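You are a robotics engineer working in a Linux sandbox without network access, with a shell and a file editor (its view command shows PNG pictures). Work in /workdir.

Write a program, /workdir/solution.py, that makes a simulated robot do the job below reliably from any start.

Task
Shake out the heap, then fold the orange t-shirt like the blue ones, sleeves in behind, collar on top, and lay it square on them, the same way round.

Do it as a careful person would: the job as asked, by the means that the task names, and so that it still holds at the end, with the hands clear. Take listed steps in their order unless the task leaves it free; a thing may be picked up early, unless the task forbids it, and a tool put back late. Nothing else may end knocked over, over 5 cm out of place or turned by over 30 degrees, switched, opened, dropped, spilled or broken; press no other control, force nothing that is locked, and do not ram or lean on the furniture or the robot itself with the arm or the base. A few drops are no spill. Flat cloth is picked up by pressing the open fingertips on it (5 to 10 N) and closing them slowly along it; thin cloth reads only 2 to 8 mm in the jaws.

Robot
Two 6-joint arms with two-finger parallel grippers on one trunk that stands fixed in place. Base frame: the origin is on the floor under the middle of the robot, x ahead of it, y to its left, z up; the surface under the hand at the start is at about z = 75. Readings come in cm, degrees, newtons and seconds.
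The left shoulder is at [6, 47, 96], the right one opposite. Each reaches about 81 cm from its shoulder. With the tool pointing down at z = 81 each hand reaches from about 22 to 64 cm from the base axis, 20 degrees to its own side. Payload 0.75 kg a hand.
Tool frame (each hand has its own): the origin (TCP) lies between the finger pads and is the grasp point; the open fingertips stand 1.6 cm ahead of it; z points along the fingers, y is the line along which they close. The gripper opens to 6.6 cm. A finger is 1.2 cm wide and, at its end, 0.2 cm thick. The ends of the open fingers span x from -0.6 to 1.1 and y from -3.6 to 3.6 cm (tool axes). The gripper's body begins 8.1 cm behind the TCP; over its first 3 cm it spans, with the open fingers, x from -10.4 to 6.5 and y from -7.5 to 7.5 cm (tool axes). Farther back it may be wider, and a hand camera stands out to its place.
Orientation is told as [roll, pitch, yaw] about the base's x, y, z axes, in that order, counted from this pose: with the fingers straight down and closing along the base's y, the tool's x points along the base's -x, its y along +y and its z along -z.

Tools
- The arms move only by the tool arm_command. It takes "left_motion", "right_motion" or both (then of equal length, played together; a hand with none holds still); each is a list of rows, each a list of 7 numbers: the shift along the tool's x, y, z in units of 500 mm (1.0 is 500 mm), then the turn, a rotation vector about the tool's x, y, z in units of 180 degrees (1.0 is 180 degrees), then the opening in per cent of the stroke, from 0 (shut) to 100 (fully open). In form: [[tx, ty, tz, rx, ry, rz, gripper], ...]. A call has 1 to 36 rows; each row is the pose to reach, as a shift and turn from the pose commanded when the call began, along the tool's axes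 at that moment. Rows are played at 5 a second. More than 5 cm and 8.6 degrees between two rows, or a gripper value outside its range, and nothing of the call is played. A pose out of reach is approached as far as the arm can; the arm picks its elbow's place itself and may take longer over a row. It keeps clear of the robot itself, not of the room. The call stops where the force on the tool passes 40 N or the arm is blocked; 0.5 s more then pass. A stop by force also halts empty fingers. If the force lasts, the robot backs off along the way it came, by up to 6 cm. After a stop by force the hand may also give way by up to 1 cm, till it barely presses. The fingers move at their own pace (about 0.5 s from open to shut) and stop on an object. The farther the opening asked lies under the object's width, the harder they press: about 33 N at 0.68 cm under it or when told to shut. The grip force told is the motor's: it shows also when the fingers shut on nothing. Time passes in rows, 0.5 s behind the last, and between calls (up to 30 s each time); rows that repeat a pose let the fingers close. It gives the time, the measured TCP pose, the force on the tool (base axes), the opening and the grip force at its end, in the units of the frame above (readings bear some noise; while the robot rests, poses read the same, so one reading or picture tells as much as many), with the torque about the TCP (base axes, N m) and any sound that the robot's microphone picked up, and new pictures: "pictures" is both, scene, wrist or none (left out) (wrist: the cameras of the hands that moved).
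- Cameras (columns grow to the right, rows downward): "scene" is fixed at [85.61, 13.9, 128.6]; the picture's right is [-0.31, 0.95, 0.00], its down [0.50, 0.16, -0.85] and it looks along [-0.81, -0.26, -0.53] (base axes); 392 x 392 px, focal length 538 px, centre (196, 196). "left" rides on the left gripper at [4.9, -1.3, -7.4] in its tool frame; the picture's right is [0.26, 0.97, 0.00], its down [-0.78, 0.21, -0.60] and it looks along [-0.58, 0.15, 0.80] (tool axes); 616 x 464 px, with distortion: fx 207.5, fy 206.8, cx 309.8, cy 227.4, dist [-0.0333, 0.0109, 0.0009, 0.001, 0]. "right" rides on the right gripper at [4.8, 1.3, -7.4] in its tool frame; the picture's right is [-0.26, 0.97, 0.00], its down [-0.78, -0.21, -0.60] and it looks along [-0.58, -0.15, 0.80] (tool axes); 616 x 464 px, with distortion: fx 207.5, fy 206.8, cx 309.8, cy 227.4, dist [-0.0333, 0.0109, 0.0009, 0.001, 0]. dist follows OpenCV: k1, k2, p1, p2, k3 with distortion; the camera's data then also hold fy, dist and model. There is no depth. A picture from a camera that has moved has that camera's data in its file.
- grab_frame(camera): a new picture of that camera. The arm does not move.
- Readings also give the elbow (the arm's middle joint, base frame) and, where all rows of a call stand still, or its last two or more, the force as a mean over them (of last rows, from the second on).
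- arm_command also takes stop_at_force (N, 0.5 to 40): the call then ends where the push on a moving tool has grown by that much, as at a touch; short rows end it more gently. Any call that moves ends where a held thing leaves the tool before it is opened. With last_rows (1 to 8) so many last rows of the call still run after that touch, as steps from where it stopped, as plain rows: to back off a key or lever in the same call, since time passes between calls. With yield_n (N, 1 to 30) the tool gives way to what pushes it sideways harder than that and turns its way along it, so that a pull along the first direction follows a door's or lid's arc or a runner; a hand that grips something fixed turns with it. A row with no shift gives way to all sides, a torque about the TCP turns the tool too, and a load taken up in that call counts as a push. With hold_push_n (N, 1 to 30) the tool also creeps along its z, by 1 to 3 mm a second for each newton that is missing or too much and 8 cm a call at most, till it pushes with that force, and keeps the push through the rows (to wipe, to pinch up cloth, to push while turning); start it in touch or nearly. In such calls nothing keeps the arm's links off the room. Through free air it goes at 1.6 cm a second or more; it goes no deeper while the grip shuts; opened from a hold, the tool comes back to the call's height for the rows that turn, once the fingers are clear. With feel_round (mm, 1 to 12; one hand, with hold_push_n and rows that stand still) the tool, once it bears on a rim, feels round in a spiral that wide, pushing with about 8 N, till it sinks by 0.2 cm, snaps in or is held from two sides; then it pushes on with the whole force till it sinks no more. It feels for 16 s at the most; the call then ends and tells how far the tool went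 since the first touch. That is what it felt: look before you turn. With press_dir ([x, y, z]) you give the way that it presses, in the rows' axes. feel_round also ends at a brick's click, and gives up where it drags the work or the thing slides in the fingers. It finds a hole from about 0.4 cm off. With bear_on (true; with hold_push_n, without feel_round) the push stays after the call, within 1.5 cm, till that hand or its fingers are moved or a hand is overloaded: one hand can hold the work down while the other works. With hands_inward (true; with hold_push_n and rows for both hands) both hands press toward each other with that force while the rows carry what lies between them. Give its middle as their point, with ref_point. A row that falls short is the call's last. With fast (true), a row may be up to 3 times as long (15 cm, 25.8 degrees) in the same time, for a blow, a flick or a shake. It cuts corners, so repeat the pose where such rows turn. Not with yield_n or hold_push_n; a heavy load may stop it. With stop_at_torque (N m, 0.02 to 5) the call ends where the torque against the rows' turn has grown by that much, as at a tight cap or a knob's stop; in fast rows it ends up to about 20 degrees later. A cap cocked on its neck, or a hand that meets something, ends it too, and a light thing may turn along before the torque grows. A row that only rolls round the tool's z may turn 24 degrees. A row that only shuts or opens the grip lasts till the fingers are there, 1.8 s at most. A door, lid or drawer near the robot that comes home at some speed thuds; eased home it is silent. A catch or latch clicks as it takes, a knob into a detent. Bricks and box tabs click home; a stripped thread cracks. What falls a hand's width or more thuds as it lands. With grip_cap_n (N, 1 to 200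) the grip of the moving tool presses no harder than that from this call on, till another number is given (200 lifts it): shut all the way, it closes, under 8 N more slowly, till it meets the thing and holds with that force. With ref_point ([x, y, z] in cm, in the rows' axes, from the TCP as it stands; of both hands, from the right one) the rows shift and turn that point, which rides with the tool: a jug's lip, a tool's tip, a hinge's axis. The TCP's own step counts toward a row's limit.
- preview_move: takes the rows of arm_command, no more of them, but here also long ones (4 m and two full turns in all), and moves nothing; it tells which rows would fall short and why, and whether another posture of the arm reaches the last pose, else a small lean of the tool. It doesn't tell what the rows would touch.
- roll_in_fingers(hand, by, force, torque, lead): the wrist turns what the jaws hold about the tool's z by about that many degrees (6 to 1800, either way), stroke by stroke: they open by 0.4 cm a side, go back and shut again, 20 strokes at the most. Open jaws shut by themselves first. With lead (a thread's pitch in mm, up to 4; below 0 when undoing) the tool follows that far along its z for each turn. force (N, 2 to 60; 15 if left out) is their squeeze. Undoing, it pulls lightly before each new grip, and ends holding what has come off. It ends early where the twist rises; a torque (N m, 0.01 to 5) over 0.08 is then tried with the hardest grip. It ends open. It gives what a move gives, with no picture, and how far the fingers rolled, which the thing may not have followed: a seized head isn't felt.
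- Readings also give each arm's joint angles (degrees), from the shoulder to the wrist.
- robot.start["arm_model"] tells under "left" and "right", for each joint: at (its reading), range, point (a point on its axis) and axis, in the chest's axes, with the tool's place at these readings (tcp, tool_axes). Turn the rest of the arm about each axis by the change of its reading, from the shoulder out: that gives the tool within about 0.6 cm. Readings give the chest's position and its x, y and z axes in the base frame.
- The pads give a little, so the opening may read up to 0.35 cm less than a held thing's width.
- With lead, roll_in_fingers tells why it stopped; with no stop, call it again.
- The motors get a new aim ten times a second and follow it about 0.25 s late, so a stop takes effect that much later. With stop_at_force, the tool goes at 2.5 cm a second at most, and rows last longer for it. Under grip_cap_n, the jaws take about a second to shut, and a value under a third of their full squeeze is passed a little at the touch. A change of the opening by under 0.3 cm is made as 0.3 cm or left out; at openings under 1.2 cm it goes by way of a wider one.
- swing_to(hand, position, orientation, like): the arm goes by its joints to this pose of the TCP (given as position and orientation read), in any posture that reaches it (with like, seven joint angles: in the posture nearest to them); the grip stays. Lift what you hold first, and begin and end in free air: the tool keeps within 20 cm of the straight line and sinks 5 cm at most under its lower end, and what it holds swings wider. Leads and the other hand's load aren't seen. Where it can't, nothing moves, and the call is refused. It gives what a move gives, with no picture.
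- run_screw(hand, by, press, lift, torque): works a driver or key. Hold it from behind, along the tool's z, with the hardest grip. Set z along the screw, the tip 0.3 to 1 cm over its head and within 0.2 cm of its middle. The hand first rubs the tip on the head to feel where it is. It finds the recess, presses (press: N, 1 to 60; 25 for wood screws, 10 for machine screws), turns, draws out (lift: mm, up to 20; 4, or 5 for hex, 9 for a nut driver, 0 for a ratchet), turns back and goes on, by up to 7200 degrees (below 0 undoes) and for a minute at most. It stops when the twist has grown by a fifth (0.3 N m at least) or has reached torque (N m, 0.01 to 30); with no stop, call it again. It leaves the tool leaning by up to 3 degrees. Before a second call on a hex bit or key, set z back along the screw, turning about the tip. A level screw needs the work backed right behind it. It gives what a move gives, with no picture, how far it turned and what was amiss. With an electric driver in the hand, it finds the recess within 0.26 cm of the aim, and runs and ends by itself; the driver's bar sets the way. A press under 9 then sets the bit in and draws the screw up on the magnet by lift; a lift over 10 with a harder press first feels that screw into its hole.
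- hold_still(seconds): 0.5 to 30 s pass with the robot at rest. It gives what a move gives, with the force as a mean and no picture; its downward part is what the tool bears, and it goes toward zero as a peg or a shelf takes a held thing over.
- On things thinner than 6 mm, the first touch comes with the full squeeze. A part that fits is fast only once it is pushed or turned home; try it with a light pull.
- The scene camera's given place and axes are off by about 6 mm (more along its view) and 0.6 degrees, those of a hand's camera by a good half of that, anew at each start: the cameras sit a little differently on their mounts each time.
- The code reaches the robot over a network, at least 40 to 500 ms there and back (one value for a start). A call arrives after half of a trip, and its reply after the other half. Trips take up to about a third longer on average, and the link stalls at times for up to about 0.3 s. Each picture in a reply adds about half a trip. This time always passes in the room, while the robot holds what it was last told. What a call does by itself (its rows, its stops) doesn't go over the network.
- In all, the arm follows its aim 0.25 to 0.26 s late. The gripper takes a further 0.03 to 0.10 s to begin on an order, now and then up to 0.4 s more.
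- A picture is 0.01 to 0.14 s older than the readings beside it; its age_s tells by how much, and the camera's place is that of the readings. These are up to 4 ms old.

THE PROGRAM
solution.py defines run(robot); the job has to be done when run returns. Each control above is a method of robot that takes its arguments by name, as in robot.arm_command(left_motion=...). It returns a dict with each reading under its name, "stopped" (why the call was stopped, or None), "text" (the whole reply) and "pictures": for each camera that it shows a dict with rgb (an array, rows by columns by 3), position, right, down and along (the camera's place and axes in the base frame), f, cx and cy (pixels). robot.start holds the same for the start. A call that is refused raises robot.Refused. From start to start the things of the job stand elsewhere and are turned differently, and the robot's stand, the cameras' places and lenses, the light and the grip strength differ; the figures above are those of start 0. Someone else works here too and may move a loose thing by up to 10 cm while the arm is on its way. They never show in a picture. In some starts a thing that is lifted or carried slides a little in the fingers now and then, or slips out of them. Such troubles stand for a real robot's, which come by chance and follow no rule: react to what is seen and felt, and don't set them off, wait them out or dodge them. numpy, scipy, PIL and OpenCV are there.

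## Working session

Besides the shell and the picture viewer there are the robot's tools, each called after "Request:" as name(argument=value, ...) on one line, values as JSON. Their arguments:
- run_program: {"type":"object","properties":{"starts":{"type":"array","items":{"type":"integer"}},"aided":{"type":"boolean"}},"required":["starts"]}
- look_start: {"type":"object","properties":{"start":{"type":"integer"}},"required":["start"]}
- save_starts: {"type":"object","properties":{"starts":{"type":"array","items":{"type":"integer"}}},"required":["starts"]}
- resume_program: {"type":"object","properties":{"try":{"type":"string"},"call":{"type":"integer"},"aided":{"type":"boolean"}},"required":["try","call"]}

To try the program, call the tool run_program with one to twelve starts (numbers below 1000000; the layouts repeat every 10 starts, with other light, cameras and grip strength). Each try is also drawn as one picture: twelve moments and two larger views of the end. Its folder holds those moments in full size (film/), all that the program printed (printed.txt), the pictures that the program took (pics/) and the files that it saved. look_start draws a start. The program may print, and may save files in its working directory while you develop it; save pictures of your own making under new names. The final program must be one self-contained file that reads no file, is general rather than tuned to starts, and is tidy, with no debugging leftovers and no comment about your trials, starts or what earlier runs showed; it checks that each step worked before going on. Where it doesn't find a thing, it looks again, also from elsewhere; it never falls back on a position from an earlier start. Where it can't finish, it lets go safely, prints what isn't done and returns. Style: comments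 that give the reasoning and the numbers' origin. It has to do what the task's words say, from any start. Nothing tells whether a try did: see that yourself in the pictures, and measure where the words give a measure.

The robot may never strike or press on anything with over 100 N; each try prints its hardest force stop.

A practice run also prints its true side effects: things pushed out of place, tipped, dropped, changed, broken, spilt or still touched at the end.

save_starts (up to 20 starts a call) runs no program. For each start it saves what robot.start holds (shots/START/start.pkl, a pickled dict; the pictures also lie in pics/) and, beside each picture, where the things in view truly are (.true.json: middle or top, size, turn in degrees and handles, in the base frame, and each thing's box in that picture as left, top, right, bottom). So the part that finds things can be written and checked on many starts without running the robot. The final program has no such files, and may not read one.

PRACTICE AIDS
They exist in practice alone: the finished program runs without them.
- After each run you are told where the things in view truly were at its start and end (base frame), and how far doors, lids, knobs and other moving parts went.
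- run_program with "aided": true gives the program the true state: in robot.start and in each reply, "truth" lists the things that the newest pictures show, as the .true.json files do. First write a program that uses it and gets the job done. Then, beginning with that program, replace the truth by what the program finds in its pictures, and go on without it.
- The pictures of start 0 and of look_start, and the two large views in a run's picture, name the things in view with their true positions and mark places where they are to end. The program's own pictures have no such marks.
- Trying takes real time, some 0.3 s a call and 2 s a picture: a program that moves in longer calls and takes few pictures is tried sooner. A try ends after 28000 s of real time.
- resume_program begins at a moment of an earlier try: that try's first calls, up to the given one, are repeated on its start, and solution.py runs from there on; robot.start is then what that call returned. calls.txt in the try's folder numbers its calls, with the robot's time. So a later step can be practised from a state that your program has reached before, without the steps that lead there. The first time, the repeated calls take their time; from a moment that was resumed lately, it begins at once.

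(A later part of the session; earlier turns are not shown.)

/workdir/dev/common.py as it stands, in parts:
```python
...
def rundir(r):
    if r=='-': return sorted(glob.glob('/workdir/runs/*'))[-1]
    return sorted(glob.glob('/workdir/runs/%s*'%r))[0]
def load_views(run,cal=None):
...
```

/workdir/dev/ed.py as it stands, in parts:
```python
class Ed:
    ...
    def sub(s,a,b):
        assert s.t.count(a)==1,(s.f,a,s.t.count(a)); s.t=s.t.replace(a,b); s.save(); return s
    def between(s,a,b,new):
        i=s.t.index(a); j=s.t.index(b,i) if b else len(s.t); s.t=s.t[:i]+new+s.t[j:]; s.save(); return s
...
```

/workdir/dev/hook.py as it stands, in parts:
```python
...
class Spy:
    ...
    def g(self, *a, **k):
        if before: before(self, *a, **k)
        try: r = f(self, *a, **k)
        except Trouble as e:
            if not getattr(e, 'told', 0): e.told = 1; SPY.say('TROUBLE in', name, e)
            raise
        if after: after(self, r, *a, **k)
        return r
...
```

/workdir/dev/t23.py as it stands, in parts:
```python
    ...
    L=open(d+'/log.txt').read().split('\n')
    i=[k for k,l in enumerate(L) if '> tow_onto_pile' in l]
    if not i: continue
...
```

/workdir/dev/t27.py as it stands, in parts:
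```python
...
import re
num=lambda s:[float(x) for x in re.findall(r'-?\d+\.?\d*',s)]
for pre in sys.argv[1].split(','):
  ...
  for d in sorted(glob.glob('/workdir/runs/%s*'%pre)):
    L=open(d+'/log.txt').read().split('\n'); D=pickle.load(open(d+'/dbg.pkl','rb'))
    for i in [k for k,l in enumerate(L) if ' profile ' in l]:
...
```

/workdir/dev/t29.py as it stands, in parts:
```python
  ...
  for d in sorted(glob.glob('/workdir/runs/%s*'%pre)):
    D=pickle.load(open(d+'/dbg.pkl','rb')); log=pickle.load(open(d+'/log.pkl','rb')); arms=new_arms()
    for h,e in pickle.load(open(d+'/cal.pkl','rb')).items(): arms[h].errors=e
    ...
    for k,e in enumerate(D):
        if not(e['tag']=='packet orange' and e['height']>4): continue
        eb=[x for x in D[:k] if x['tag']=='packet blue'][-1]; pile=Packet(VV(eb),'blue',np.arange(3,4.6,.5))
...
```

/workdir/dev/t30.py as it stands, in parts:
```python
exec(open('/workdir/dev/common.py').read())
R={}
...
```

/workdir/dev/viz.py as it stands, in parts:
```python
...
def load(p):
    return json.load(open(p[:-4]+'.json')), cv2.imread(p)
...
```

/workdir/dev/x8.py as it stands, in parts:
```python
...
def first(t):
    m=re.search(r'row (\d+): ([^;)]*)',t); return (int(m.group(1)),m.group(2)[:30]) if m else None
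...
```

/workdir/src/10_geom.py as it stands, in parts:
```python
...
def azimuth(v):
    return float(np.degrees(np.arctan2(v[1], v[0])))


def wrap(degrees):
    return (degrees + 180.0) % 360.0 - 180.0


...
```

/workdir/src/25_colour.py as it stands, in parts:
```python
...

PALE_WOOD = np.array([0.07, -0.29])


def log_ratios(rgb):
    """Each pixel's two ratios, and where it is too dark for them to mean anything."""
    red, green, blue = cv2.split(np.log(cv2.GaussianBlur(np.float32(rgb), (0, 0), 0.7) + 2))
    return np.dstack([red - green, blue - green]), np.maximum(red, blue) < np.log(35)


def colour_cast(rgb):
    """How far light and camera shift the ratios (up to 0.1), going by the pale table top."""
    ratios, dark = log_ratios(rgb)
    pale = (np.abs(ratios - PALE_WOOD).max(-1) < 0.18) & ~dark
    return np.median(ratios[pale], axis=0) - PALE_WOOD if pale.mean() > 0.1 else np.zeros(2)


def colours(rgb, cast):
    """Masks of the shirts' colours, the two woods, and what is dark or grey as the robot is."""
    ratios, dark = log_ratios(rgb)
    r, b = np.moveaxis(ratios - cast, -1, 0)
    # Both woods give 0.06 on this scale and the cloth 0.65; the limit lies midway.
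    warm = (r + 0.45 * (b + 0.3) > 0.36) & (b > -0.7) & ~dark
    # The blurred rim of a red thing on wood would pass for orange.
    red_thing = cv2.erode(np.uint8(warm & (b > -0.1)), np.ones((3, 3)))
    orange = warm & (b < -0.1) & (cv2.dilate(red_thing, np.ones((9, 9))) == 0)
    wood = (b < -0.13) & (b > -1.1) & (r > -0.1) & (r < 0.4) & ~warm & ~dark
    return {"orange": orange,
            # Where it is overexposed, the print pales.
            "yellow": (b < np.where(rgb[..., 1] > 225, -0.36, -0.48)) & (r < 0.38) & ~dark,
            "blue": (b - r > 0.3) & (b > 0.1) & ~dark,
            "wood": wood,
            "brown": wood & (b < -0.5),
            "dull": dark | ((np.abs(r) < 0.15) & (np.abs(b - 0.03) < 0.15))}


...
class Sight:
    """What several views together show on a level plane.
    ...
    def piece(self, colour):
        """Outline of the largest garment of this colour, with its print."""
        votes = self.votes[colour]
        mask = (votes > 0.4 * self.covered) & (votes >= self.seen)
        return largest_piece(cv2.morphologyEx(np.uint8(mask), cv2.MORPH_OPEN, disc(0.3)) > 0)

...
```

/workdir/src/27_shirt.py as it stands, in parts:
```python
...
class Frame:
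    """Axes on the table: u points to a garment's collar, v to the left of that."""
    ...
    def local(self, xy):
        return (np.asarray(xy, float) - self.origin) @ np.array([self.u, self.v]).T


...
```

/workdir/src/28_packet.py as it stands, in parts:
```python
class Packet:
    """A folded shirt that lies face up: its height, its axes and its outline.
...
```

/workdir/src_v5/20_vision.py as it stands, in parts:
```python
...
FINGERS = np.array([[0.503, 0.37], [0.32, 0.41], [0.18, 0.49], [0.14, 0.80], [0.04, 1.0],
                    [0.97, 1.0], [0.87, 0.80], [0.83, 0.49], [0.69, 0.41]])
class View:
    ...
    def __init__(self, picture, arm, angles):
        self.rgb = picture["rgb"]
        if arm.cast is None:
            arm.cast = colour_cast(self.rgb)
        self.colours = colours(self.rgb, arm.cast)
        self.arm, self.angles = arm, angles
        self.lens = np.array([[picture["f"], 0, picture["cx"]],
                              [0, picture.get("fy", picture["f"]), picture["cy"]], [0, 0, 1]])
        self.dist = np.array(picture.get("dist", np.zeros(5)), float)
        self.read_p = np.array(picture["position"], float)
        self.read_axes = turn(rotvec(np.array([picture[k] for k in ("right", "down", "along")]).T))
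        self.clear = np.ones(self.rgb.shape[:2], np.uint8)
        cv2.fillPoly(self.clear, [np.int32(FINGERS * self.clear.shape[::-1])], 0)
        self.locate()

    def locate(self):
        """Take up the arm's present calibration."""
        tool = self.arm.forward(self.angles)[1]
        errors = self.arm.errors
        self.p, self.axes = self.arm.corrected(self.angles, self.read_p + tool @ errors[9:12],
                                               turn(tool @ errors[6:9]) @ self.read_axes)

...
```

```bash
cd /workdir; cat > /tmp/e.py <<'E'
exec(open('/workdir/dev/ed.py').read())
Ed('src/25_colour.py').between('def colour_cast(rgb):','def colours(','''def colour_cast(rgb, fingers):
    """How far light and camera shift the ratios, going by the pale table top.

    The shift may be larger than the difference between the woods, so the grey
    fingers give a first guess, which is good to 0.1.
    """
    red, green, blue = np.log(rgb[fingers].mean(0) + 0.1)
    cast = np.array([red - green, blue - green]) - FINGER_GREY
    ratios, dark = log_ratios(rgb)
    for _ in range(3):
        pale = (np.abs(ratios - PALE_WOOD - cast).max(-1) < 0.15) & ~dark
        if pale.mean() > 0.05:
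            cast = np.median(ratios[pale], axis=0) - PALE_WOOD
    return cast


''').sub('PALE_WOOD = np.array([0.07, -0.29])\n','PALE_WOOD, FINGER_GREY = np.array([0.07, -0.29]), np.array([0.01, -0.08])\n')
Ed('src/20_vision.py').sub('''        if arm.cast is None:
            arm.cast = colour_cast(self.rgb)
''','''        self.clear = np.ones(self.rgb.shape[:2], np.uint8)
        cv2.fillPoly(self.clear, [np.int32(FINGERS * self.clear.shape[::-1])], 0)
        if arm.cast is None:
            arm.cast = colour_cast(self.rgb, cv2.dilate(self.clear, np.ones((41, 41))) == 0)
''').sub('''        self.clear = np.ones(self.rgb.shape[:2], np.uint8)
        cv2.fillPoly(self.clear, [np.int32(FINGERS * self.clear.shape[::-1])], 0)
        self.locate()''','''        self.locate()''')
E
python /tmp/e.py; cat > /tmp/c.py <<'E'
exec(open('/workdir/dev/common.py').read())
R=pickle.load(open('/workdir/dev/first.pkl','rb')); A=np.load('/workdir/dev/casts.npy'); out=[]
for (s,h),p in sorted(R.items()):
    rgb=cv2.imread(p)[...,::-1].copy(); m=np.ones(rgb.shape[:2],np.uint8); cv2.fillPoly(m,[np.int32(FINGERS*m.shape[::-1])],0)
    out.append(colour_cast(rgb,cv2.dilate(m,np.ones((41,41)))==0))
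print(np.abs(np.array(out)-A[:,6:8]).max(0))
V,log=load_views('059'); s=Sight(V[:12],1.0); p=Packet(V[12:15],'blue',np.arange(3,4.6,.5)); print(p.frame,p.size,p.star)
cv2.imwrite('/workdir/pics/a.png',np.uint8(np.dstack([s.piece('blue'),s.bare,s.piece('orange')]))*200)
E
python /tmp/c.py; cat > dev/t31.py <<'E'
"""what goes with the turn on the pile"""
exec(open('/workdir/dev/common.py').read())
import re
num=lambda s:[float(x) for x in re.findall(r'-?\d+\.?\d*',s)]
for pre in sys.argv[1].split(','):
  for d in sorted(glob.glob('/workdir/runs/%s*'%pre)):
    L=open(d+'/log.txt').read().split('\n'); D=pickle.load(open(d+'/dbg.pkl','rb'))
    for i in [k for k,l in enumerate(L) if '> tow_onto_pile' in l]:
        la=num([l for l in L[:i] if 'lay at' in l][-1].split('lay at')[1]); pl=[l for l in L[:i] if 'packet orange' in l][-1]; n=num(pl.split('orange')[1]); P=Frame(np.array(n[:2]),n[2])
        ed=[l for l in L[i:i+12] if ' edges ' in l]
        if not ed: continue
        e=num(ed[0].split('edges')[1]); c=int(pl.split()[0][1:]); t=[x for x in D if x.get('truth') and x['call']<=c][-1]['truth']
        C=P.local(np.array(t['corners'])[:,:2]); f=C[np.argsort(C[:,0])[:2]]; f=f[np.argsort(f[:,1])]; fold=azimuth(f[1]-f[0])-90
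        pin=[l for l in L[i:i+6] if 'pinched' in l][0]; tip=P.local(np.array(num(pin.split('tip')[1])[:2])); w=num(pin.split(' w ')[1])[0]
        TC=np.array(eval([l for l in L[i:i+12] if 'TRUE' in l][0].split('corners ')[1].split(' neck')[0])); g=TC[np.argsort(TC[:,0])[:2]]; g=g[np.argsort(g[:,1])]
        nk=num([l for l in L[i:i+12] if 'TRUE' in l][0].split('neck')[1])[:2]; ax=azimuth(np.array(nk)-g.mean(0)); ax0=azimuth(P.local(np.array(t['neck'][:2]))-f.mean(0))
        print(d[-11:].replace('_start',' '),'turn %3.0f foldT %3.0f axisT %3.0f'%(e[4],azimuth(g[1]-g[0])-90,ax),'| meas-lay %3.0f fold-meas %3.0f axis-meas %3.0f'%(wrap(n[2]-la[2]-180),fold,ax0),'size %.1f %.1f star %.1f %.1f'%(n[3],n[4],n[6],n[7]),'tip %.1f %.1f w %.2f'%(*tip,w),'| edges',e[:4])
E
python dev/t31.py 046,049,053
```

```text
[0. 0.]
Frame(origin=array([ 42.77, -32.02]), angle=np.float64(1.1812824109939166)) [16.82 16.05] [-5.04  0.67]
046 60 turn  -7 foldT -12 axisT  -4 | meas-lay   3 fold-meas   3 axis-meas  -1 size 16.8 15.3 star -4.0 1.0 tip -4.9 -4.0 w 0.70 | edges [0.7, -0.5, 1.1, -0.0]
046 61 turn  -9 foldT -11 axisT -11 | meas-lay   0 fold-meas   3 axis-meas   0 size 17.4 15.6 star -3.8 0.2 tip -5.4 -4.1 w 0.70 | edges [0.9, -1.3, 2.1, -1.3]
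046 62 turn   5 foldT   1 axisT  -2 | meas-lay   6 fold-meas  -4 axis-meas  -5 size 17.2 15.8 star -3.6 -0.9 tip -4.9 -4.4 w 0.81 | edges [-0.5, 0.2, 0.5, 0.5]
046 64 turn  11 foldT  10 axisT  12 | meas-lay   3 fold-meas   4 axis-meas   3 size 17.8 18.2 star -4.1 -0.1 tip -5.8 -5.3 w 0.66 | edges [-1.3, 0.1, 0.4, 2.7]
046 66 turn   9 foldT  -4 axisT   6 | meas-lay   3 fold-meas   1 axis-meas  -2 size 17.6 15.9 star -3.3 0.5 tip -5.3 -4.4 w 0.70 | edges [-0.1, 0.4, 0.5, 1.5]
046 68 turn   1 foldT  -2 axisT  -2 | meas-lay  -1 fold-meas  -1 axis-meas  -1 size 17.5 16.7 star -3.3 0.2 tip -5.3 -4.5 w 0.70 | edges [-0.7, -0.4, 0.3, 1.3]
049 70 turn  -0 foldT  -5 axisT  -1 | meas-lay   0 fold-meas   4 axis-meas   2 size 15.6 15.2 star -4.3 0.8 tip -4.5 -3.9 w 0.67 | edges [-0.3, -0.7, -0.2, -1.2]
049 73 turn   3 foldT   4 axisT   2 | meas-lay   2 fold-meas   1 axis-meas  -1 size 16.6 16.2 star -3.7 0.1 tip -4.6 -4.4 w 0.67 | edges [0.1, 0.1, 0.2, 0.1]
049 74 turn  12 foldT  11 axisT  13 | meas-lay   3 fold-meas   9 axis-meas  15 size 14.6 15.7 star -3.4 0.4 tip -4.0 -4.1 w 0.71 | edges [-1.3, -0.2, -0.1, 0.5]
049 75 turn   4 foldT   1 axisT  -5 | meas-lay   5 fold-meas  -2 axis-meas  -4 size 14.9 16.2 star -3.7 -0.6 tip -4.1 -4.3 w 0.74 | edges [-1.0, -0.9, -1.0, -0.0]
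049 76 turn  14 foldT   2 axisT  10 | meas-lay   7 fold-meas  -2 axis-meas  -0 size 15.1 17.5 star -3.3 0.0 tip -4.1 -5.3 w 0.68 | edges [-1.2, 0.0, -0.2, 2.0]
049 77 turn   8 foldT   5 axisT   9 | meas-lay  -3 fold-meas   7 axis-meas  -1 size 16.3 15.8 star -3.6 0.2 tip -4.9 -4.1 w 0.65 | edges [-0.5, 0.6, 0.9, 1.7]
053 80 turn  -6 foldT  -8 axisT  -6 | meas-lay  -1 fold-meas   1 axis-meas   2 size 16.4 15.7 star -3.9 0.8 tip -4.7 -4.0 w 0.72 | edges [-0.2, -1.0, 0.6, -0.5]
053 81 turn  -9 foldT -11 axisT -10 | meas-lay   5 fold-meas  -2 axis-meas  -2 size 17.7 17.3 star -3.1 0.4 tip -5.5 -4.9 w 0.76 | edges [0.8, -1.3, 1.7, -0.4]
053 81 turn  -6 foldT -12 axisT  -7 | meas-lay   4 fold-meas   0 axis-meas   0 size 17.6 16.8 star -3.4 0.7 tip -5.1 -4.9 w 0.82 | edges [0.3, -0.9, 2.0, -0.8]
053 82 turn  -5 foldT  -5 axisT  -1 | meas-lay   3 fold-meas   1 axis-meas   2 size 17.4 15.9 star -3.0 0.5 tip -5.7 -4.2 w 0.68 | edges [-0.9, -0.1, 0.4, -0.3]
053 83 turn   1 foldT   2 axisT  -1 | meas-lay   3 fold-meas  -1 axis-meas   1 size 17.1 16.8 star -3.6 0.4 tip -5.0 -4.8 w 0.66 | edges [-0.2, -0.1, -0.0, -0.2]
053 84 turn   5 foldT   5 axisT  10 | meas-lay   2 fold-meas   2 axis-meas   2 size 15.1 16.5 star -4.1 0.2 tip -4.4 -4.5 w 0.70 | edges [-0.8, -0.4, -0.7, 0.8]
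053 85 turn  -1 foldT  -3 axisT  -7 | meas-lay  -5 fold-meas   1 axis-meas  -1 size 15.0 15.2 star -3.7 0.4 tip -4.2 -3.9 w 0.66 | edges [-0.1, -0.3, -0.6, -0.3]
053 86 turn   0 foldT -10 axisT   2 | meas-lay   2 fold-meas   2 axis-meas   2 size 16.8 16.1 star -4.6 0.7 tip -4.9 -4.5 w 0.62 | edges [-0.2, 0.4, 0.4, 0.6]
053 87 turn -10 foldT  -8 axisT  -9 | meas-lay   5 fold-meas  -3 axis-meas  -0 size 16.8 16.8 star -3.8 0.6 tip -5.1 -4.6 w 0.53 | edges [-0.1, -1.1, 0.7, 0.2]
053 87 turn   6 foldT   4 axisT   9 | meas-lay   2 fold-meas   0 axis-meas   8 size 14.5 17.0 star -3.0 1.1 tip -4.2 -4.9 w 0.69 | edges [-1.2, -0.7, -0.3, 0.8]
053 88 turn  -1 foldT   0 axisT  -3 | meas-lay  -1 fold-meas  -2 axis-meas -10 size 14.8 15.0 star -3.8 -0.4 tip -4.2 -3.8 w 0.67 | edges [-0.9, -0.1, -1.0, -0.1]
053 89 turn   1 foldT   0 axisT  -3 | meas-lay   5 fold-meas  -2 axis-meas  -9 size 15.2 17.2 star -3.4 0.3 tip -4.2 -4.8 w 0.67 | edges [-0.1, -1.3, -0.1, 0.4]
```

View /workdir/pics/a.png

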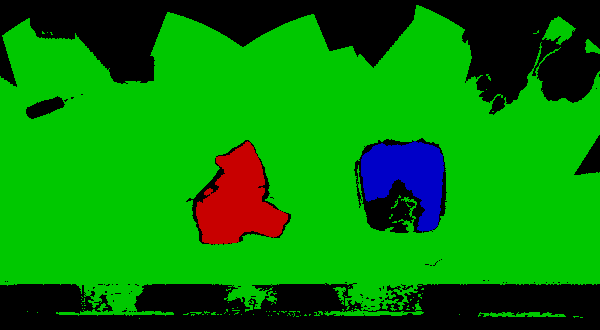

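```bash
cd /workdir; ls; ls src dev; wc -l src/*.py; cat dev/final.sh
```

```text
dev
pics
runs
shots
solution.py
src
src_v1
src_v2
src_v3
src_v4
src_v5
start0
dev:
M_007_start0.pkl
M_007_start2.pkl
M_007_start9.pkl
ba.py
ba2.py
ba3.py
brief.sh
cal_007_start0.pkl
cal_007_start2.pkl
cal_007_start9.pkl
carry.py
casts.npy
common.py
dbg.py
e1.py
e2.py
e3.py
e4.py
e5.py
ed.py
endv.py
fake.py
fin.py
final.sh
final_054.py
final_058.py
first.pkl
free0.pkl
free1.pkl
free2.pkl
free3.pkl
free4.pkl
free5.pkl
free6.pkl
free7.pkl
free8.pkl
free9.pkl
hook.py
kin.py
last.sh
lib0.py
lib1.py
mk.sh
orth.py
prim.py
rej.py
room0.pkl
room2.pkl
room3.pkl
room4.pkl
room5.pkl
room7.pkl
room8.pkl
room9.pkl
seq.py
shots.py
show.py
t1.py
t10.py
t11.py
t12.py
t13.py
t14.py
t15.py
t16.py
t17.py
t18.py
t19.py
t2.py
t20.py
t21.py
t22.py
t23.py
t24.py
t25.py
t26.py
t27.py
t28.py
t29.py
t3.py
t30.py
t31.py
t4.py
t5.py
t6.py
t7.py
t8.py
t9.py
top.py
true_007_start0.pkl
true_007_start9.pkl
unused.py
viz.py
x1.py
x10.py
x11.py
x2.py
x3.py
x4.py
x5.py
x6.py
x7.py
x8.py
x9.py
y1.py
y10.py
y2.py
y3.py
y4.py
y5.py
y6.py
y7.py
y8.py
y9.py
z1.py
z1v.py
z2.py
z3.py
z4.py
z5.py
z6.py

src:
00_head.py
10_geom.py
20_vision.py
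25_colour.py
27_shirt.py
28_packet.py
29_tow.py
30_calib.py
40_body.py
45_hands.py
50_job.py
90_run.py
   17 src/00_head.py
  242 src/10_geom.py
   97 src/20_vision.py
  119 src/25_colour.py
  146 src/27_shirt.py
   63 src/28_packet.py
   69 src/29_tow.py
   93 src/30_calib.py
  107 src/40_body.py
  183 src/45_hands.py
  563 src/50_job.py
   10 src/90_run.py
 1709 total
#!/bin/bash
cd /workdir; cat src/*.py > solution.py; python -c "import ast;ast.parse(open('/workdir/solution.py').read())"; wc -l solution.py
```

```bash
cd /workdir; cat src/00_head.py src/10_geom.py src/20_vision.py src/25_colour.py
```

```text
"""Shake out the orange t-shirt, fold it like the blue ones and lay it on them.

The hands' cameras first calibrate the arms on what they see of the table. All
later pictures are mapped onto the table's plane, where the outline of the
cloth tells what to do next:

1. Pick the heap up by one end and then by the opposite one, shake it, and hang
   it from the shoulders until it lies flat, face down and collar away.
2. Fold each side onto the back, hem first and then the sleeve.
3. Fold the shoulders over onto the hem, which brings the collar's front up.
4. Draw the packet by a corner along the table and up onto the pile.

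Every step is looked at before the next. If one has gone wrong, the shirt is
shaken out again and the folding begins anew.

Lengths are in cm and angles in degrees, in the robot's base frame.
"""
import contextlib
import itertools
from dataclasses import dataclass, replace

import cv2
import numpy as np
from scipy import ndimage
from scipy.spatial.transform import Rotation

HANDS = ("left", "right")
SIDE = {"left": 1, "right": -1}
OTHER = {"left": "right", "right": "left"}
TABLE_Z = 75.0
TIP = 1.6       # the fingertips stand this far ahead of the TCP
STROKE = 6.6    # opening of the gripper at 100 per cent
UP = np.array([0.0, 0.0, 1.0])
TOOL_DOWN = np.diag([-1.0, 1.0, -1.0])


class Trouble(Exception):
    """A step did not work; the caller looks again and decides anew."""


class OutOfReach(Trouble):
    """No place or pose was found for a pinch; nothing has moved."""


class Missed(Trouble):
    """A pinch came up empty; the cloth lies about as it did."""


# ---------------------------------------------------------------- geometry

def unit(v):
    v = np.asarray(v, float)
    return v / np.linalg.norm(v, axis=-1, keepdims=True)


def heading(degrees):
    return np.array([np.cos(np.radians(degrees)), np.sin(np.radians(degrees))])


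def azimuth(v):
    return float(np.degrees(np.arctan2(v[1], v[0])))


def wrap(degrees):
    return (degrees + 180.0) % 360.0 - 180.0


def turn(rotvec):
    return cv2.Rodrigues(np.asarray(rotvec, float))[0]


def rotvec(matrix):
    return Rotation.from_matrix(matrix).as_rotvec()


def at(xy, height):
    """The point over xy at this height above the table."""
    return np.array([xy[0], xy[1], TABLE_Z + height])


def attitude(yaw, lean=0.0, toward=0.0):
    """Tool axes: fingers down and yawed, then leaning toward an azimuth."""
    dx, dy = heading(toward)
    return (turn(np.radians(lean) * np.array([dy, -dx, 0.0]))
            @ turn(np.radians(yaw) * UP) @ TOOL_DOWN)


@dataclass(frozen=True)
class Pose:
    """Place and axes of a TCP, and the opening of its fingers in cm."""
    p: np.ndarray
    axes: np.ndarray
    opening: float = 0.0

    def moved(self, shift):
        return replace(self, p=self.p + np.asarray(shift, float))

    def opened(self, opening):
        return replace(self, opening=opening)

    @property
    def tip(self):
        return self.p + TIP * self.axes[:, 2]


def tip_pose(tip, axes, opening=0.0):
    """The pose that puts the point between the fingertips at tip."""
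    return Pose(np.asarray(tip, float) - TIP * axes[:, 2], axes, opening)


# Corners of the gripper's rails, camera and motor housing, from the fingertips.
BULK = np.array([[x, sign * y, -9.7] for x, y in ((3.5, 7.5), (-3.5, 7.5), (6.5, 3), (-10.4, 3))
                 for sign in (1, -1)])


def bulk(pose):
    return pose.tip + BULK @ pose.axes.T


def stand_lack(p, axes):
    """How far a hand that reads as p, axes has to rise before the robot lets it near its stand.

    The stand ends at x = 17.3 and z = 83.3; the robot keeps 3 cm above it.
    """
    x, _, z = bulk(Pose(p, axes)).T
    return max(0.0, (86.5 - 5 * np.maximum(x - 17.8, 0) - z).max())


def swing(a, b):
    """The shortest turn, as a rotation vector, that takes direction a to b."""
    axis = np.cross(a, b)
    return axis * np.arctan2(np.linalg.norm(axis), a @ b) / (np.linalg.norm(axis) + 1e-12)


def blend(a, b, part, long_way=False):
    """The pose this part of the way from a to b; the wrist may roll the long way round."""
    lean = swing(a.axes[:, 2], b.axes[:, 2])
    roll = rotvec((turn(lean) @ a.axes).T @ b.axes)[2]
    if long_way:
        roll -= np.copysign(2 * np.pi, roll)
    return tip_pose(a.tip + part * (b.tip - a.tip),
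                    turn(part * lean) @ a.axes @ turn(part * roll * UP),
                    a.opening + part * (b.opening - a.opening))


class Arm:
    """Kinematics of one arm, with the errors that its readings leave out.

    errors holds six joint offsets, a turn and a shift of the camera on its
    mount (tool axes) and a shift of the arm's foot; radians and cm.
    """

    ERROR_SPREAD = np.r_[np.radians([1.2, 0.6, 0.8, 3, 3, 3]), np.radians([0.35] * 3),
                         [0.25] * 3, 0.8, 0.8, 0.3]

    def __init__(self, model, chest, chest_axes):
        to_base = np.array(chest_axes, float).T
        self.joints = [i for i, axis in enumerate(model["axis"]) if any(axis)]
        self.rest = np.radians(model["at"])[self.joints]
        self.limits = np.radians(model["range"])[self.joints]
        self.points = np.array(model["point"])[self.joints] @ to_base.T + chest
        self.directions = unit(np.array(model["axis"])[self.joints] @ to_base.T)
        self.tcp = to_base @ model["tcp"] + chest
        self.tool = turn(rotvec(to_base @ np.array(model["tool_axes"]).T))
        self.shoulder = self.points[1]
        self.hand_length = np.linalg.norm(self.tcp - self.points[4])
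        self.length = (np.linalg.norm(self.points[2] - self.points[1])
                       + np.linalg.norm(self.points[4] - self.points[2]))
        # The shoulder's stop keeps the upper arm above the level; 2 degrees are spared.
        self.lowest_rise = (np.arcsin(unit(self.points[2] - self.shoulder)[2])
                            - (self.limits[1, 1] - self.rest[1]) + np.radians(2))
        self.errors = np.zeros(len(self.ERROR_SPREAD))
        self.cast = None    # its camera's colour cast, from its first picture

    def forward(self, q):
        """TCP, tool axes and each joint's point and direction at these angles."""
        r, t = np.eye(3), np.zeros(3)
        points, directions = [], []
        for point, direction, angle in zip(self.points, self.directions, q - self.rest):
            points.append(r @ point + t)
            directions.append(r @ direction)
            step = turn(direction * angle)
            t, r = t + r @ (point - step @ point), r @ step
        return r @ self.tcp + t, r @ self.tool, np.array(points), np.array(directions)

    def inverse(self, p, axes, q):
        """Angles near q that give this pose (damped least squares), or None."""
        for _ in range(40):
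            here, tool, points, directions = self.forward(q)
            miss = np.r_[p - here, 20 * cv2.Rodrigues(axes @ tool.T)[0].ravel()]
            if np.linalg.norm(miss) < 0.02:
                return q
            jac = np.vstack([np.cross(directions, here - points).T, 20 * directions.T])
            step = jac.T @ np.linalg.solve(jac @ jac.T + 0.3 * np.eye(6), miss)
            q = q + step * min(1.0, 0.4 / np.abs(step).max())
        return None

    def readings_for(self, pose, q):
        """The joint readings at which the hand truly has this pose, or None."""
        offsets = self.errors[:6]
        # A joint that has come to rest at its stop may stay there.
        low = np.minimum(self.limits[:, 0] + 0.01, q - 0.002)
        high = np.maximum(self.limits[:, 1] - 0.01, q + 0.002)
        q = self.inverse(pose.p - self.errors[12:], pose.axes, q + offsets)
        if q is None:
            return None
        q = q - offsets
        return q if ((q > low) & (q < high)).all() else None

    def corrected(self, q, p, axes):
        """Where a frame on the hand truly is that reads as p, axes at angles q."""
        read_p, read_axes = self.forward(q)[:2]
        true_p, true_axes = self.forward(q + self.errors[:6])[:2]
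        change = true_axes @ read_axes.T
        return true_p + self.errors[12:] + change @ (p - read_p), change @ axes

    def reaches(self, pose):
        """Whether the pose leaves 1.5 cm of stretch and 8 degrees of wrist bend to spare."""
        wrist = pose.p - self.hand_length * pose.axes[:, 2] - self.shoulder
        distance = np.linalg.norm(wrist)
        if distance > self.length - 1.5:
            return False
        # Upper arm and forearm are equally long, and the elbow is up.
        slope, bend = np.arcsin(wrist[2] / distance), np.arccos(distance / self.length)
        forearm = np.r_[np.cos(slope - bend) * unit(wrist[:2]), np.sin(slope - bend)]
        return (slope + bend > self.lowest_rise
                and forearm @ pose.axes[:, 2] > np.cos(self.limits[4, 1] - np.radians(8)))

    def eased(self, pose):
        """The nearest pose in reach: leaned, and raised if its body would then touch the table."""
        for _ in range(4):
            leaned = self.leaned(pose)
            lack = TABLE_Z + 2.5 - bulk(leaned)[:, 2].min()
            if lack < 0.1:
                break
            pose = pose.moved(0.7 * lack * UP)
        return leaned

    def leaned(self, pose):
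        """The pose, leaned away from the shoulder about the fingertips as far as reach needs."""
        if self.reaches(pose):
            return pose
        full = swing(pose.axes[:, 2], unit(pose.tip - self.shoulder))
        low, high = 0.0, 1.0
        for _ in range(9):
            part = (low + high) / 2
            if self.reaches(tip_pose(pose.tip, turn(part * full) @ pose.axes)):
                high = part
            else:
                low = part
        return tip_pose(pose.tip, turn(high * full) @ pose.axes, pose.opening)

    def posture(self, pose):
        """Joint readings for the pose with the wrist rolled either way, or None."""
        for roll in (0.0, 2.0, -2.0):
            q = self.readings_for(pose, np.r_[self.rest[:5], roll])
            if q is not None:
                return q
        return None


# ---------------------------------------------------------------- pictures

class Grid:
    """A map of the table seen from above: x runs up the rows, y to the left."""

    def __init__(self, x_range, y_range, per_cm):
        self.far, self.left, self.per_cm = x_range[1], y_range[1], per_cm
        xs = np.arange(x_range[1], x_range[0], -1 / per_cm)
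        ys = np.arange(y_range[1], y_range[0], -1 / per_cm)
        self.xy = np.stack(np.meshgrid(xs, ys, indexing="ij"), -1)
        self.shape = self.xy.shape[:2]

    def place(self, pixels):
        """Table coordinates of (column, row) pairs."""
        return np.array([self.far, self.left]) - np.asarray(pixels, float)[..., ::-1] / self.per_cm

    def pixel(self, xy):
        return ((np.array([self.far, self.left]) - xy) * self.per_cm)[..., ::-1]

    def sample(self, image, xy):
        columns, rows = np.moveaxis(self.pixel(np.asarray(xy, float)), -1, 0)
        return ndimage.map_coordinates(image.astype(np.float32), [rows, columns],
                                       order=1, mode="nearest")

    def draw(self, polygon):
        image = np.zeros(self.shape, np.uint8)
        cv2.fillPoly(image, [np.round(16 * self.pixel(polygon)).astype(np.int32)], 1, shift=4)
        return image > 0

    def distance(self, mask):
        """Distance in cm from the mask's outline, below zero inside it."""
        def outside(m):
            return cv2.distanceTransform((~m).astype(np.uint8), cv2.DIST_L2, 5)
        return (outside(mask) - outside(~mask)) / self.per_cm


# The area that both arms work in, with a margin for what lies about it.
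MAP = Grid((14, 80), (-72, 48), 5)

# The part of a hand's picture that its shut fingers hide, with a margin, as
# shares of the picture's width and height.
FINGERS = np.array([[0.503, 0.37], [0.32, 0.41], [0.18, 0.49], [0.14, 0.80], [0.04, 1.0],
                    [0.97, 1.0], [0.87, 0.80], [0.83, 0.49], [0.69, 0.41]])


class View:
    """One picture of a hand's camera and the arm's angles when it was taken."""

    def __init__(self, picture, arm, angles):
        self.rgb = picture["rgb"]
        self.clear = np.ones(self.rgb.shape[:2], np.uint8)
        cv2.fillPoly(self.clear, [np.int32(FINGERS * self.clear.shape[::-1])], 0)
        if arm.cast is None:
            arm.cast = colour_cast(self.rgb, cv2.dilate(self.clear, np.ones((41, 41))) == 0)
        self.colours = colours(self.rgb, arm.cast)
        self.arm, self.angles = arm, angles
        self.lens = np.array([[picture["f"], 0, picture["cx"]],
                              [0, picture.get("fy", picture["f"]), picture["cy"]], [0, 0, 1]])
        self.dist = np.array(picture.get("dist", np.zeros(5)), float)
        self.read_p = np.array(picture["position"], float)
        self.read_axes = turn(rotvec(np.array([picture[k] for k in ("right", "down", "along")]).T))
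        self.locate()

    def locate(self):
        """Take up the arm's present calibration."""
        tool = self.arm.forward(self.angles)[1]
        errors = self.arm.errors
        self.p, self.axes = self.arm.corrected(self.angles, self.read_p + tool @ errors[9:12],
                                               turn(tool @ errors[6:9]) @ self.read_axes)

    def pixels(self, points):
        """Where points show in the picture; far outside it if they don't."""
        x, y, z = np.moveaxis((points - self.p) @ self.axes, -1, 0)
        x, y = x / np.maximum(z, 1e-3), y / np.maximum(z, 1e-3)
        r2 = np.minimum(x * x + y * y, 9.0)
        k1, k2, p1, p2, k3 = self.dist
        gain = 1 + r2 * (k1 + r2 * (k2 + r2 * k3))
        bent = np.stack([x * gain + 2 * p1 * x * y + p2 * (r2 + 2 * x * x),
                         y * gain + p1 * (r2 + 2 * y * y) + 2 * p2 * x * y], -1)
        bent[r2 > 5] = -9
        return bent * np.diag(self.lens)[:2] + self.lens[:2, 2]

    def from_above(self, images, height=0.0, grid=MAP):
        """Per-pixel images of this view, laid onto the level plane at a height."""
        points = np.dstack([grid.xy, np.full(grid.shape, TABLE_Z + height)])
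        where = self.pixels(points).astype(np.float32)
        return [cv2.remap(np.float32(image), where, None, cv2.INTER_LINEAR) for image in images]

    def slant(self, grid=MAP):
        """Tangent of the angle from the vertical at which each map cell is seen."""
        return np.linalg.norm(grid.xy - self.p[:2], axis=-1) / (self.p[2] - TABLE_Z)

    def rays_to(self, xy):
        """Directions, in the camera's axes, to these places on the table."""
        return unit((np.c_[xy, np.full(len(xy), TABLE_Z)] - self.p) @ self.axes)


# ---------------------------------------------------------------- colours
# Log ratios of the channels don't change with shade or exposure. As (red over
# green, blue over green), the orange cloth is about (0.65, -0.3), pale wood
# (0.07, -0.29), brown wood (0.27, -0.75), the yellow print (0.15, -0.85) and the
# blue cloth (-0.45, 0.4). Print and brown wood are too alike to part, so print
# is sought only within a shirt.

PALE_WOOD, FINGER_GREY = np.array([0.07, -0.29]), np.array([0.01, -0.08])


def log_ratios(rgb):
    """Each pixel's two ratios, and where it is too dark for them to mean anything."""
    red, green, blue = cv2.split(np.log(cv2.GaussianBlur(np.float32(rgb), (0, 0), 0.7) + 2))
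    return np.dstack([red - green, blue - green]), np.maximum(red, blue) < np.log(35)


def colour_cast(rgb, fingers):
    """How far light and camera shift the ratios, going by the pale table top.

    The shift may be larger than the difference between the woods, so the grey
    fingers give a first guess, which is good to 0.1.
    """
    red, green, blue = np.log(rgb[fingers].mean(0) + 0.1)
    cast = np.array([red - green, blue - green]) - FINGER_GREY
    ratios, dark = log_ratios(rgb)
    for _ in range(3):
        pale = (np.abs(ratios - PALE_WOOD - cast).max(-1) < 0.15) & ~dark
        if pale.mean() > 0.05:
            cast = np.median(ratios[pale], axis=0) - PALE_WOOD
    return cast


def colours(rgb, cast):
    """Masks of the shirts' colours, the two woods, and what is dark or grey as the robot is."""
    ratios, dark = log_ratios(rgb)
    r, b = np.moveaxis(ratios - cast, -1, 0)
    # Both woods give 0.06 on this scale and the cloth 0.65; the limit lies midway.
    warm = (r + 0.45 * (b + 0.3) > 0.36) & (b > -0.7) & ~dark
    # The blurred rim of a red thing on wood would pass for orange.
    red_thing = cv2.erode(np.uint8(warm & (b > -0.1)), np.ones((3, 3)))
    orange = warm & (b < -0.1) & (cv2.dilate(red_thing, np.ones((9, 9))) == 0)
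    wood = (b < -0.13) & (b > -1.1) & (r > -0.1) & (r < 0.4) & ~warm & ~dark
    return {"orange": orange,
            # Where it is overexposed, the print pales.
            "yellow": (b < np.where(rgb[..., 1] > 225, -0.36, -0.48)) & (r < 0.38) & ~dark,
            "blue": (b - r > 0.3) & (b > 0.1) & ~dark,
            "wood": wood,
            "brown": wood & (b < -0.5),
            "dull": dark | ((np.abs(r) < 0.15) & (np.abs(b - 0.03) < 0.15))}


def largest_piece(mask):
    """The largest connected part of a mask, with its holes filled."""
    labels, count = ndimage.label(mask)
    if not count:
        return mask
    return ndimage.binary_fill_holes(labels == 1 + np.bincount(labels.ravel())[1:].argmax())


def disc(radius):
    size = 2 * round(radius * MAP.per_cm) + 1
    return cv2.getStructuringElement(cv2.MORPH_ELLIPSE, (size, size))


def area(mask):
    return mask.sum() / MAP.per_cm ** 2


class Sight:
    """What several views together show on a level plane.

    A thing's picture spills over the table behind it, another way in each
    view, so its outline is what all views that see a place agree on.
    """

    def __init__(self, views, height=0.5):
        self.views = views
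        names = ("orange", "yellow", "blue", "wood", "brown")
        self.votes = {name: np.zeros(MAP.shape) for name in names}
        self.covered, self.seen = np.zeros(MAP.shape), np.zeros(MAP.shape)
        for view in views:
            clear, dull, *masks = view.from_above(
                [view.clear, view.colours["dull"], *(view.colours[name] for name in names)], height)
            covered = (clear > 0.99) & (view.slant() < 1.5)
            self.covered += covered
            # Where an arm is in the way, this view has no vote.
            seen = covered & (dull < 0.5)
            self.seen += seen
            masks = {name: mask > 0.5 for name, mask in zip(names, masks)}
            # The print, 8 cm across, belongs to the shirt round it.
            between = MAP.distance(MAP.distance(masks["orange"]) < 4) < -4
            masks["orange"] |= between & (MAP.distance(masks["yellow"]) < 0.8)
            for name, mask in masks.items():
                self.votes[name] += seen & mask

    @property
    def bare(self):
        """Where the table's wood shows. A brown patch under 5 cm wide is a yellowish thing."""
        brown = np.uint8(self.votes["brown"] > 0.5 * self.seen)
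        closed = cv2.morphologyEx(brown, cv2.MORPH_CLOSE, disc(1.5))
        wide = cv2.morphologyEx(closed, cv2.MORPH_OPEN, disc(2.5))
        thing = (brown > 0) & (cv2.dilate(wide, disc(2.5)) == 0)
        return (self.votes["wood"] > 0.5 * self.seen) & (self.seen > 0.3 * self.covered) & ~thing

    def piece(self, colour):
        """Outline of the largest garment of this colour, with its print."""
        votes = self.votes[colour]
        mask = (votes > 0.4 * self.covered) & (votes >= self.seen)
        return largest_piece(cv2.morphologyEx(np.uint8(mask), cv2.MORPH_OPEN, disc(0.3)) > 0)

    def print_on(self, colour):
        """The yellow print: what all views call yellow within that garment's hull."""
        cloth = self.piece(colour)
        if not cloth.any():
            return cloth
        hull = MAP.draw(cv2.convexHull(np.float32(MAP.xy[cloth]))[:, 0])
        return largest_piece(hull & (self.seen > 0) & (self.votes["yellow"] >= self.seen))
```

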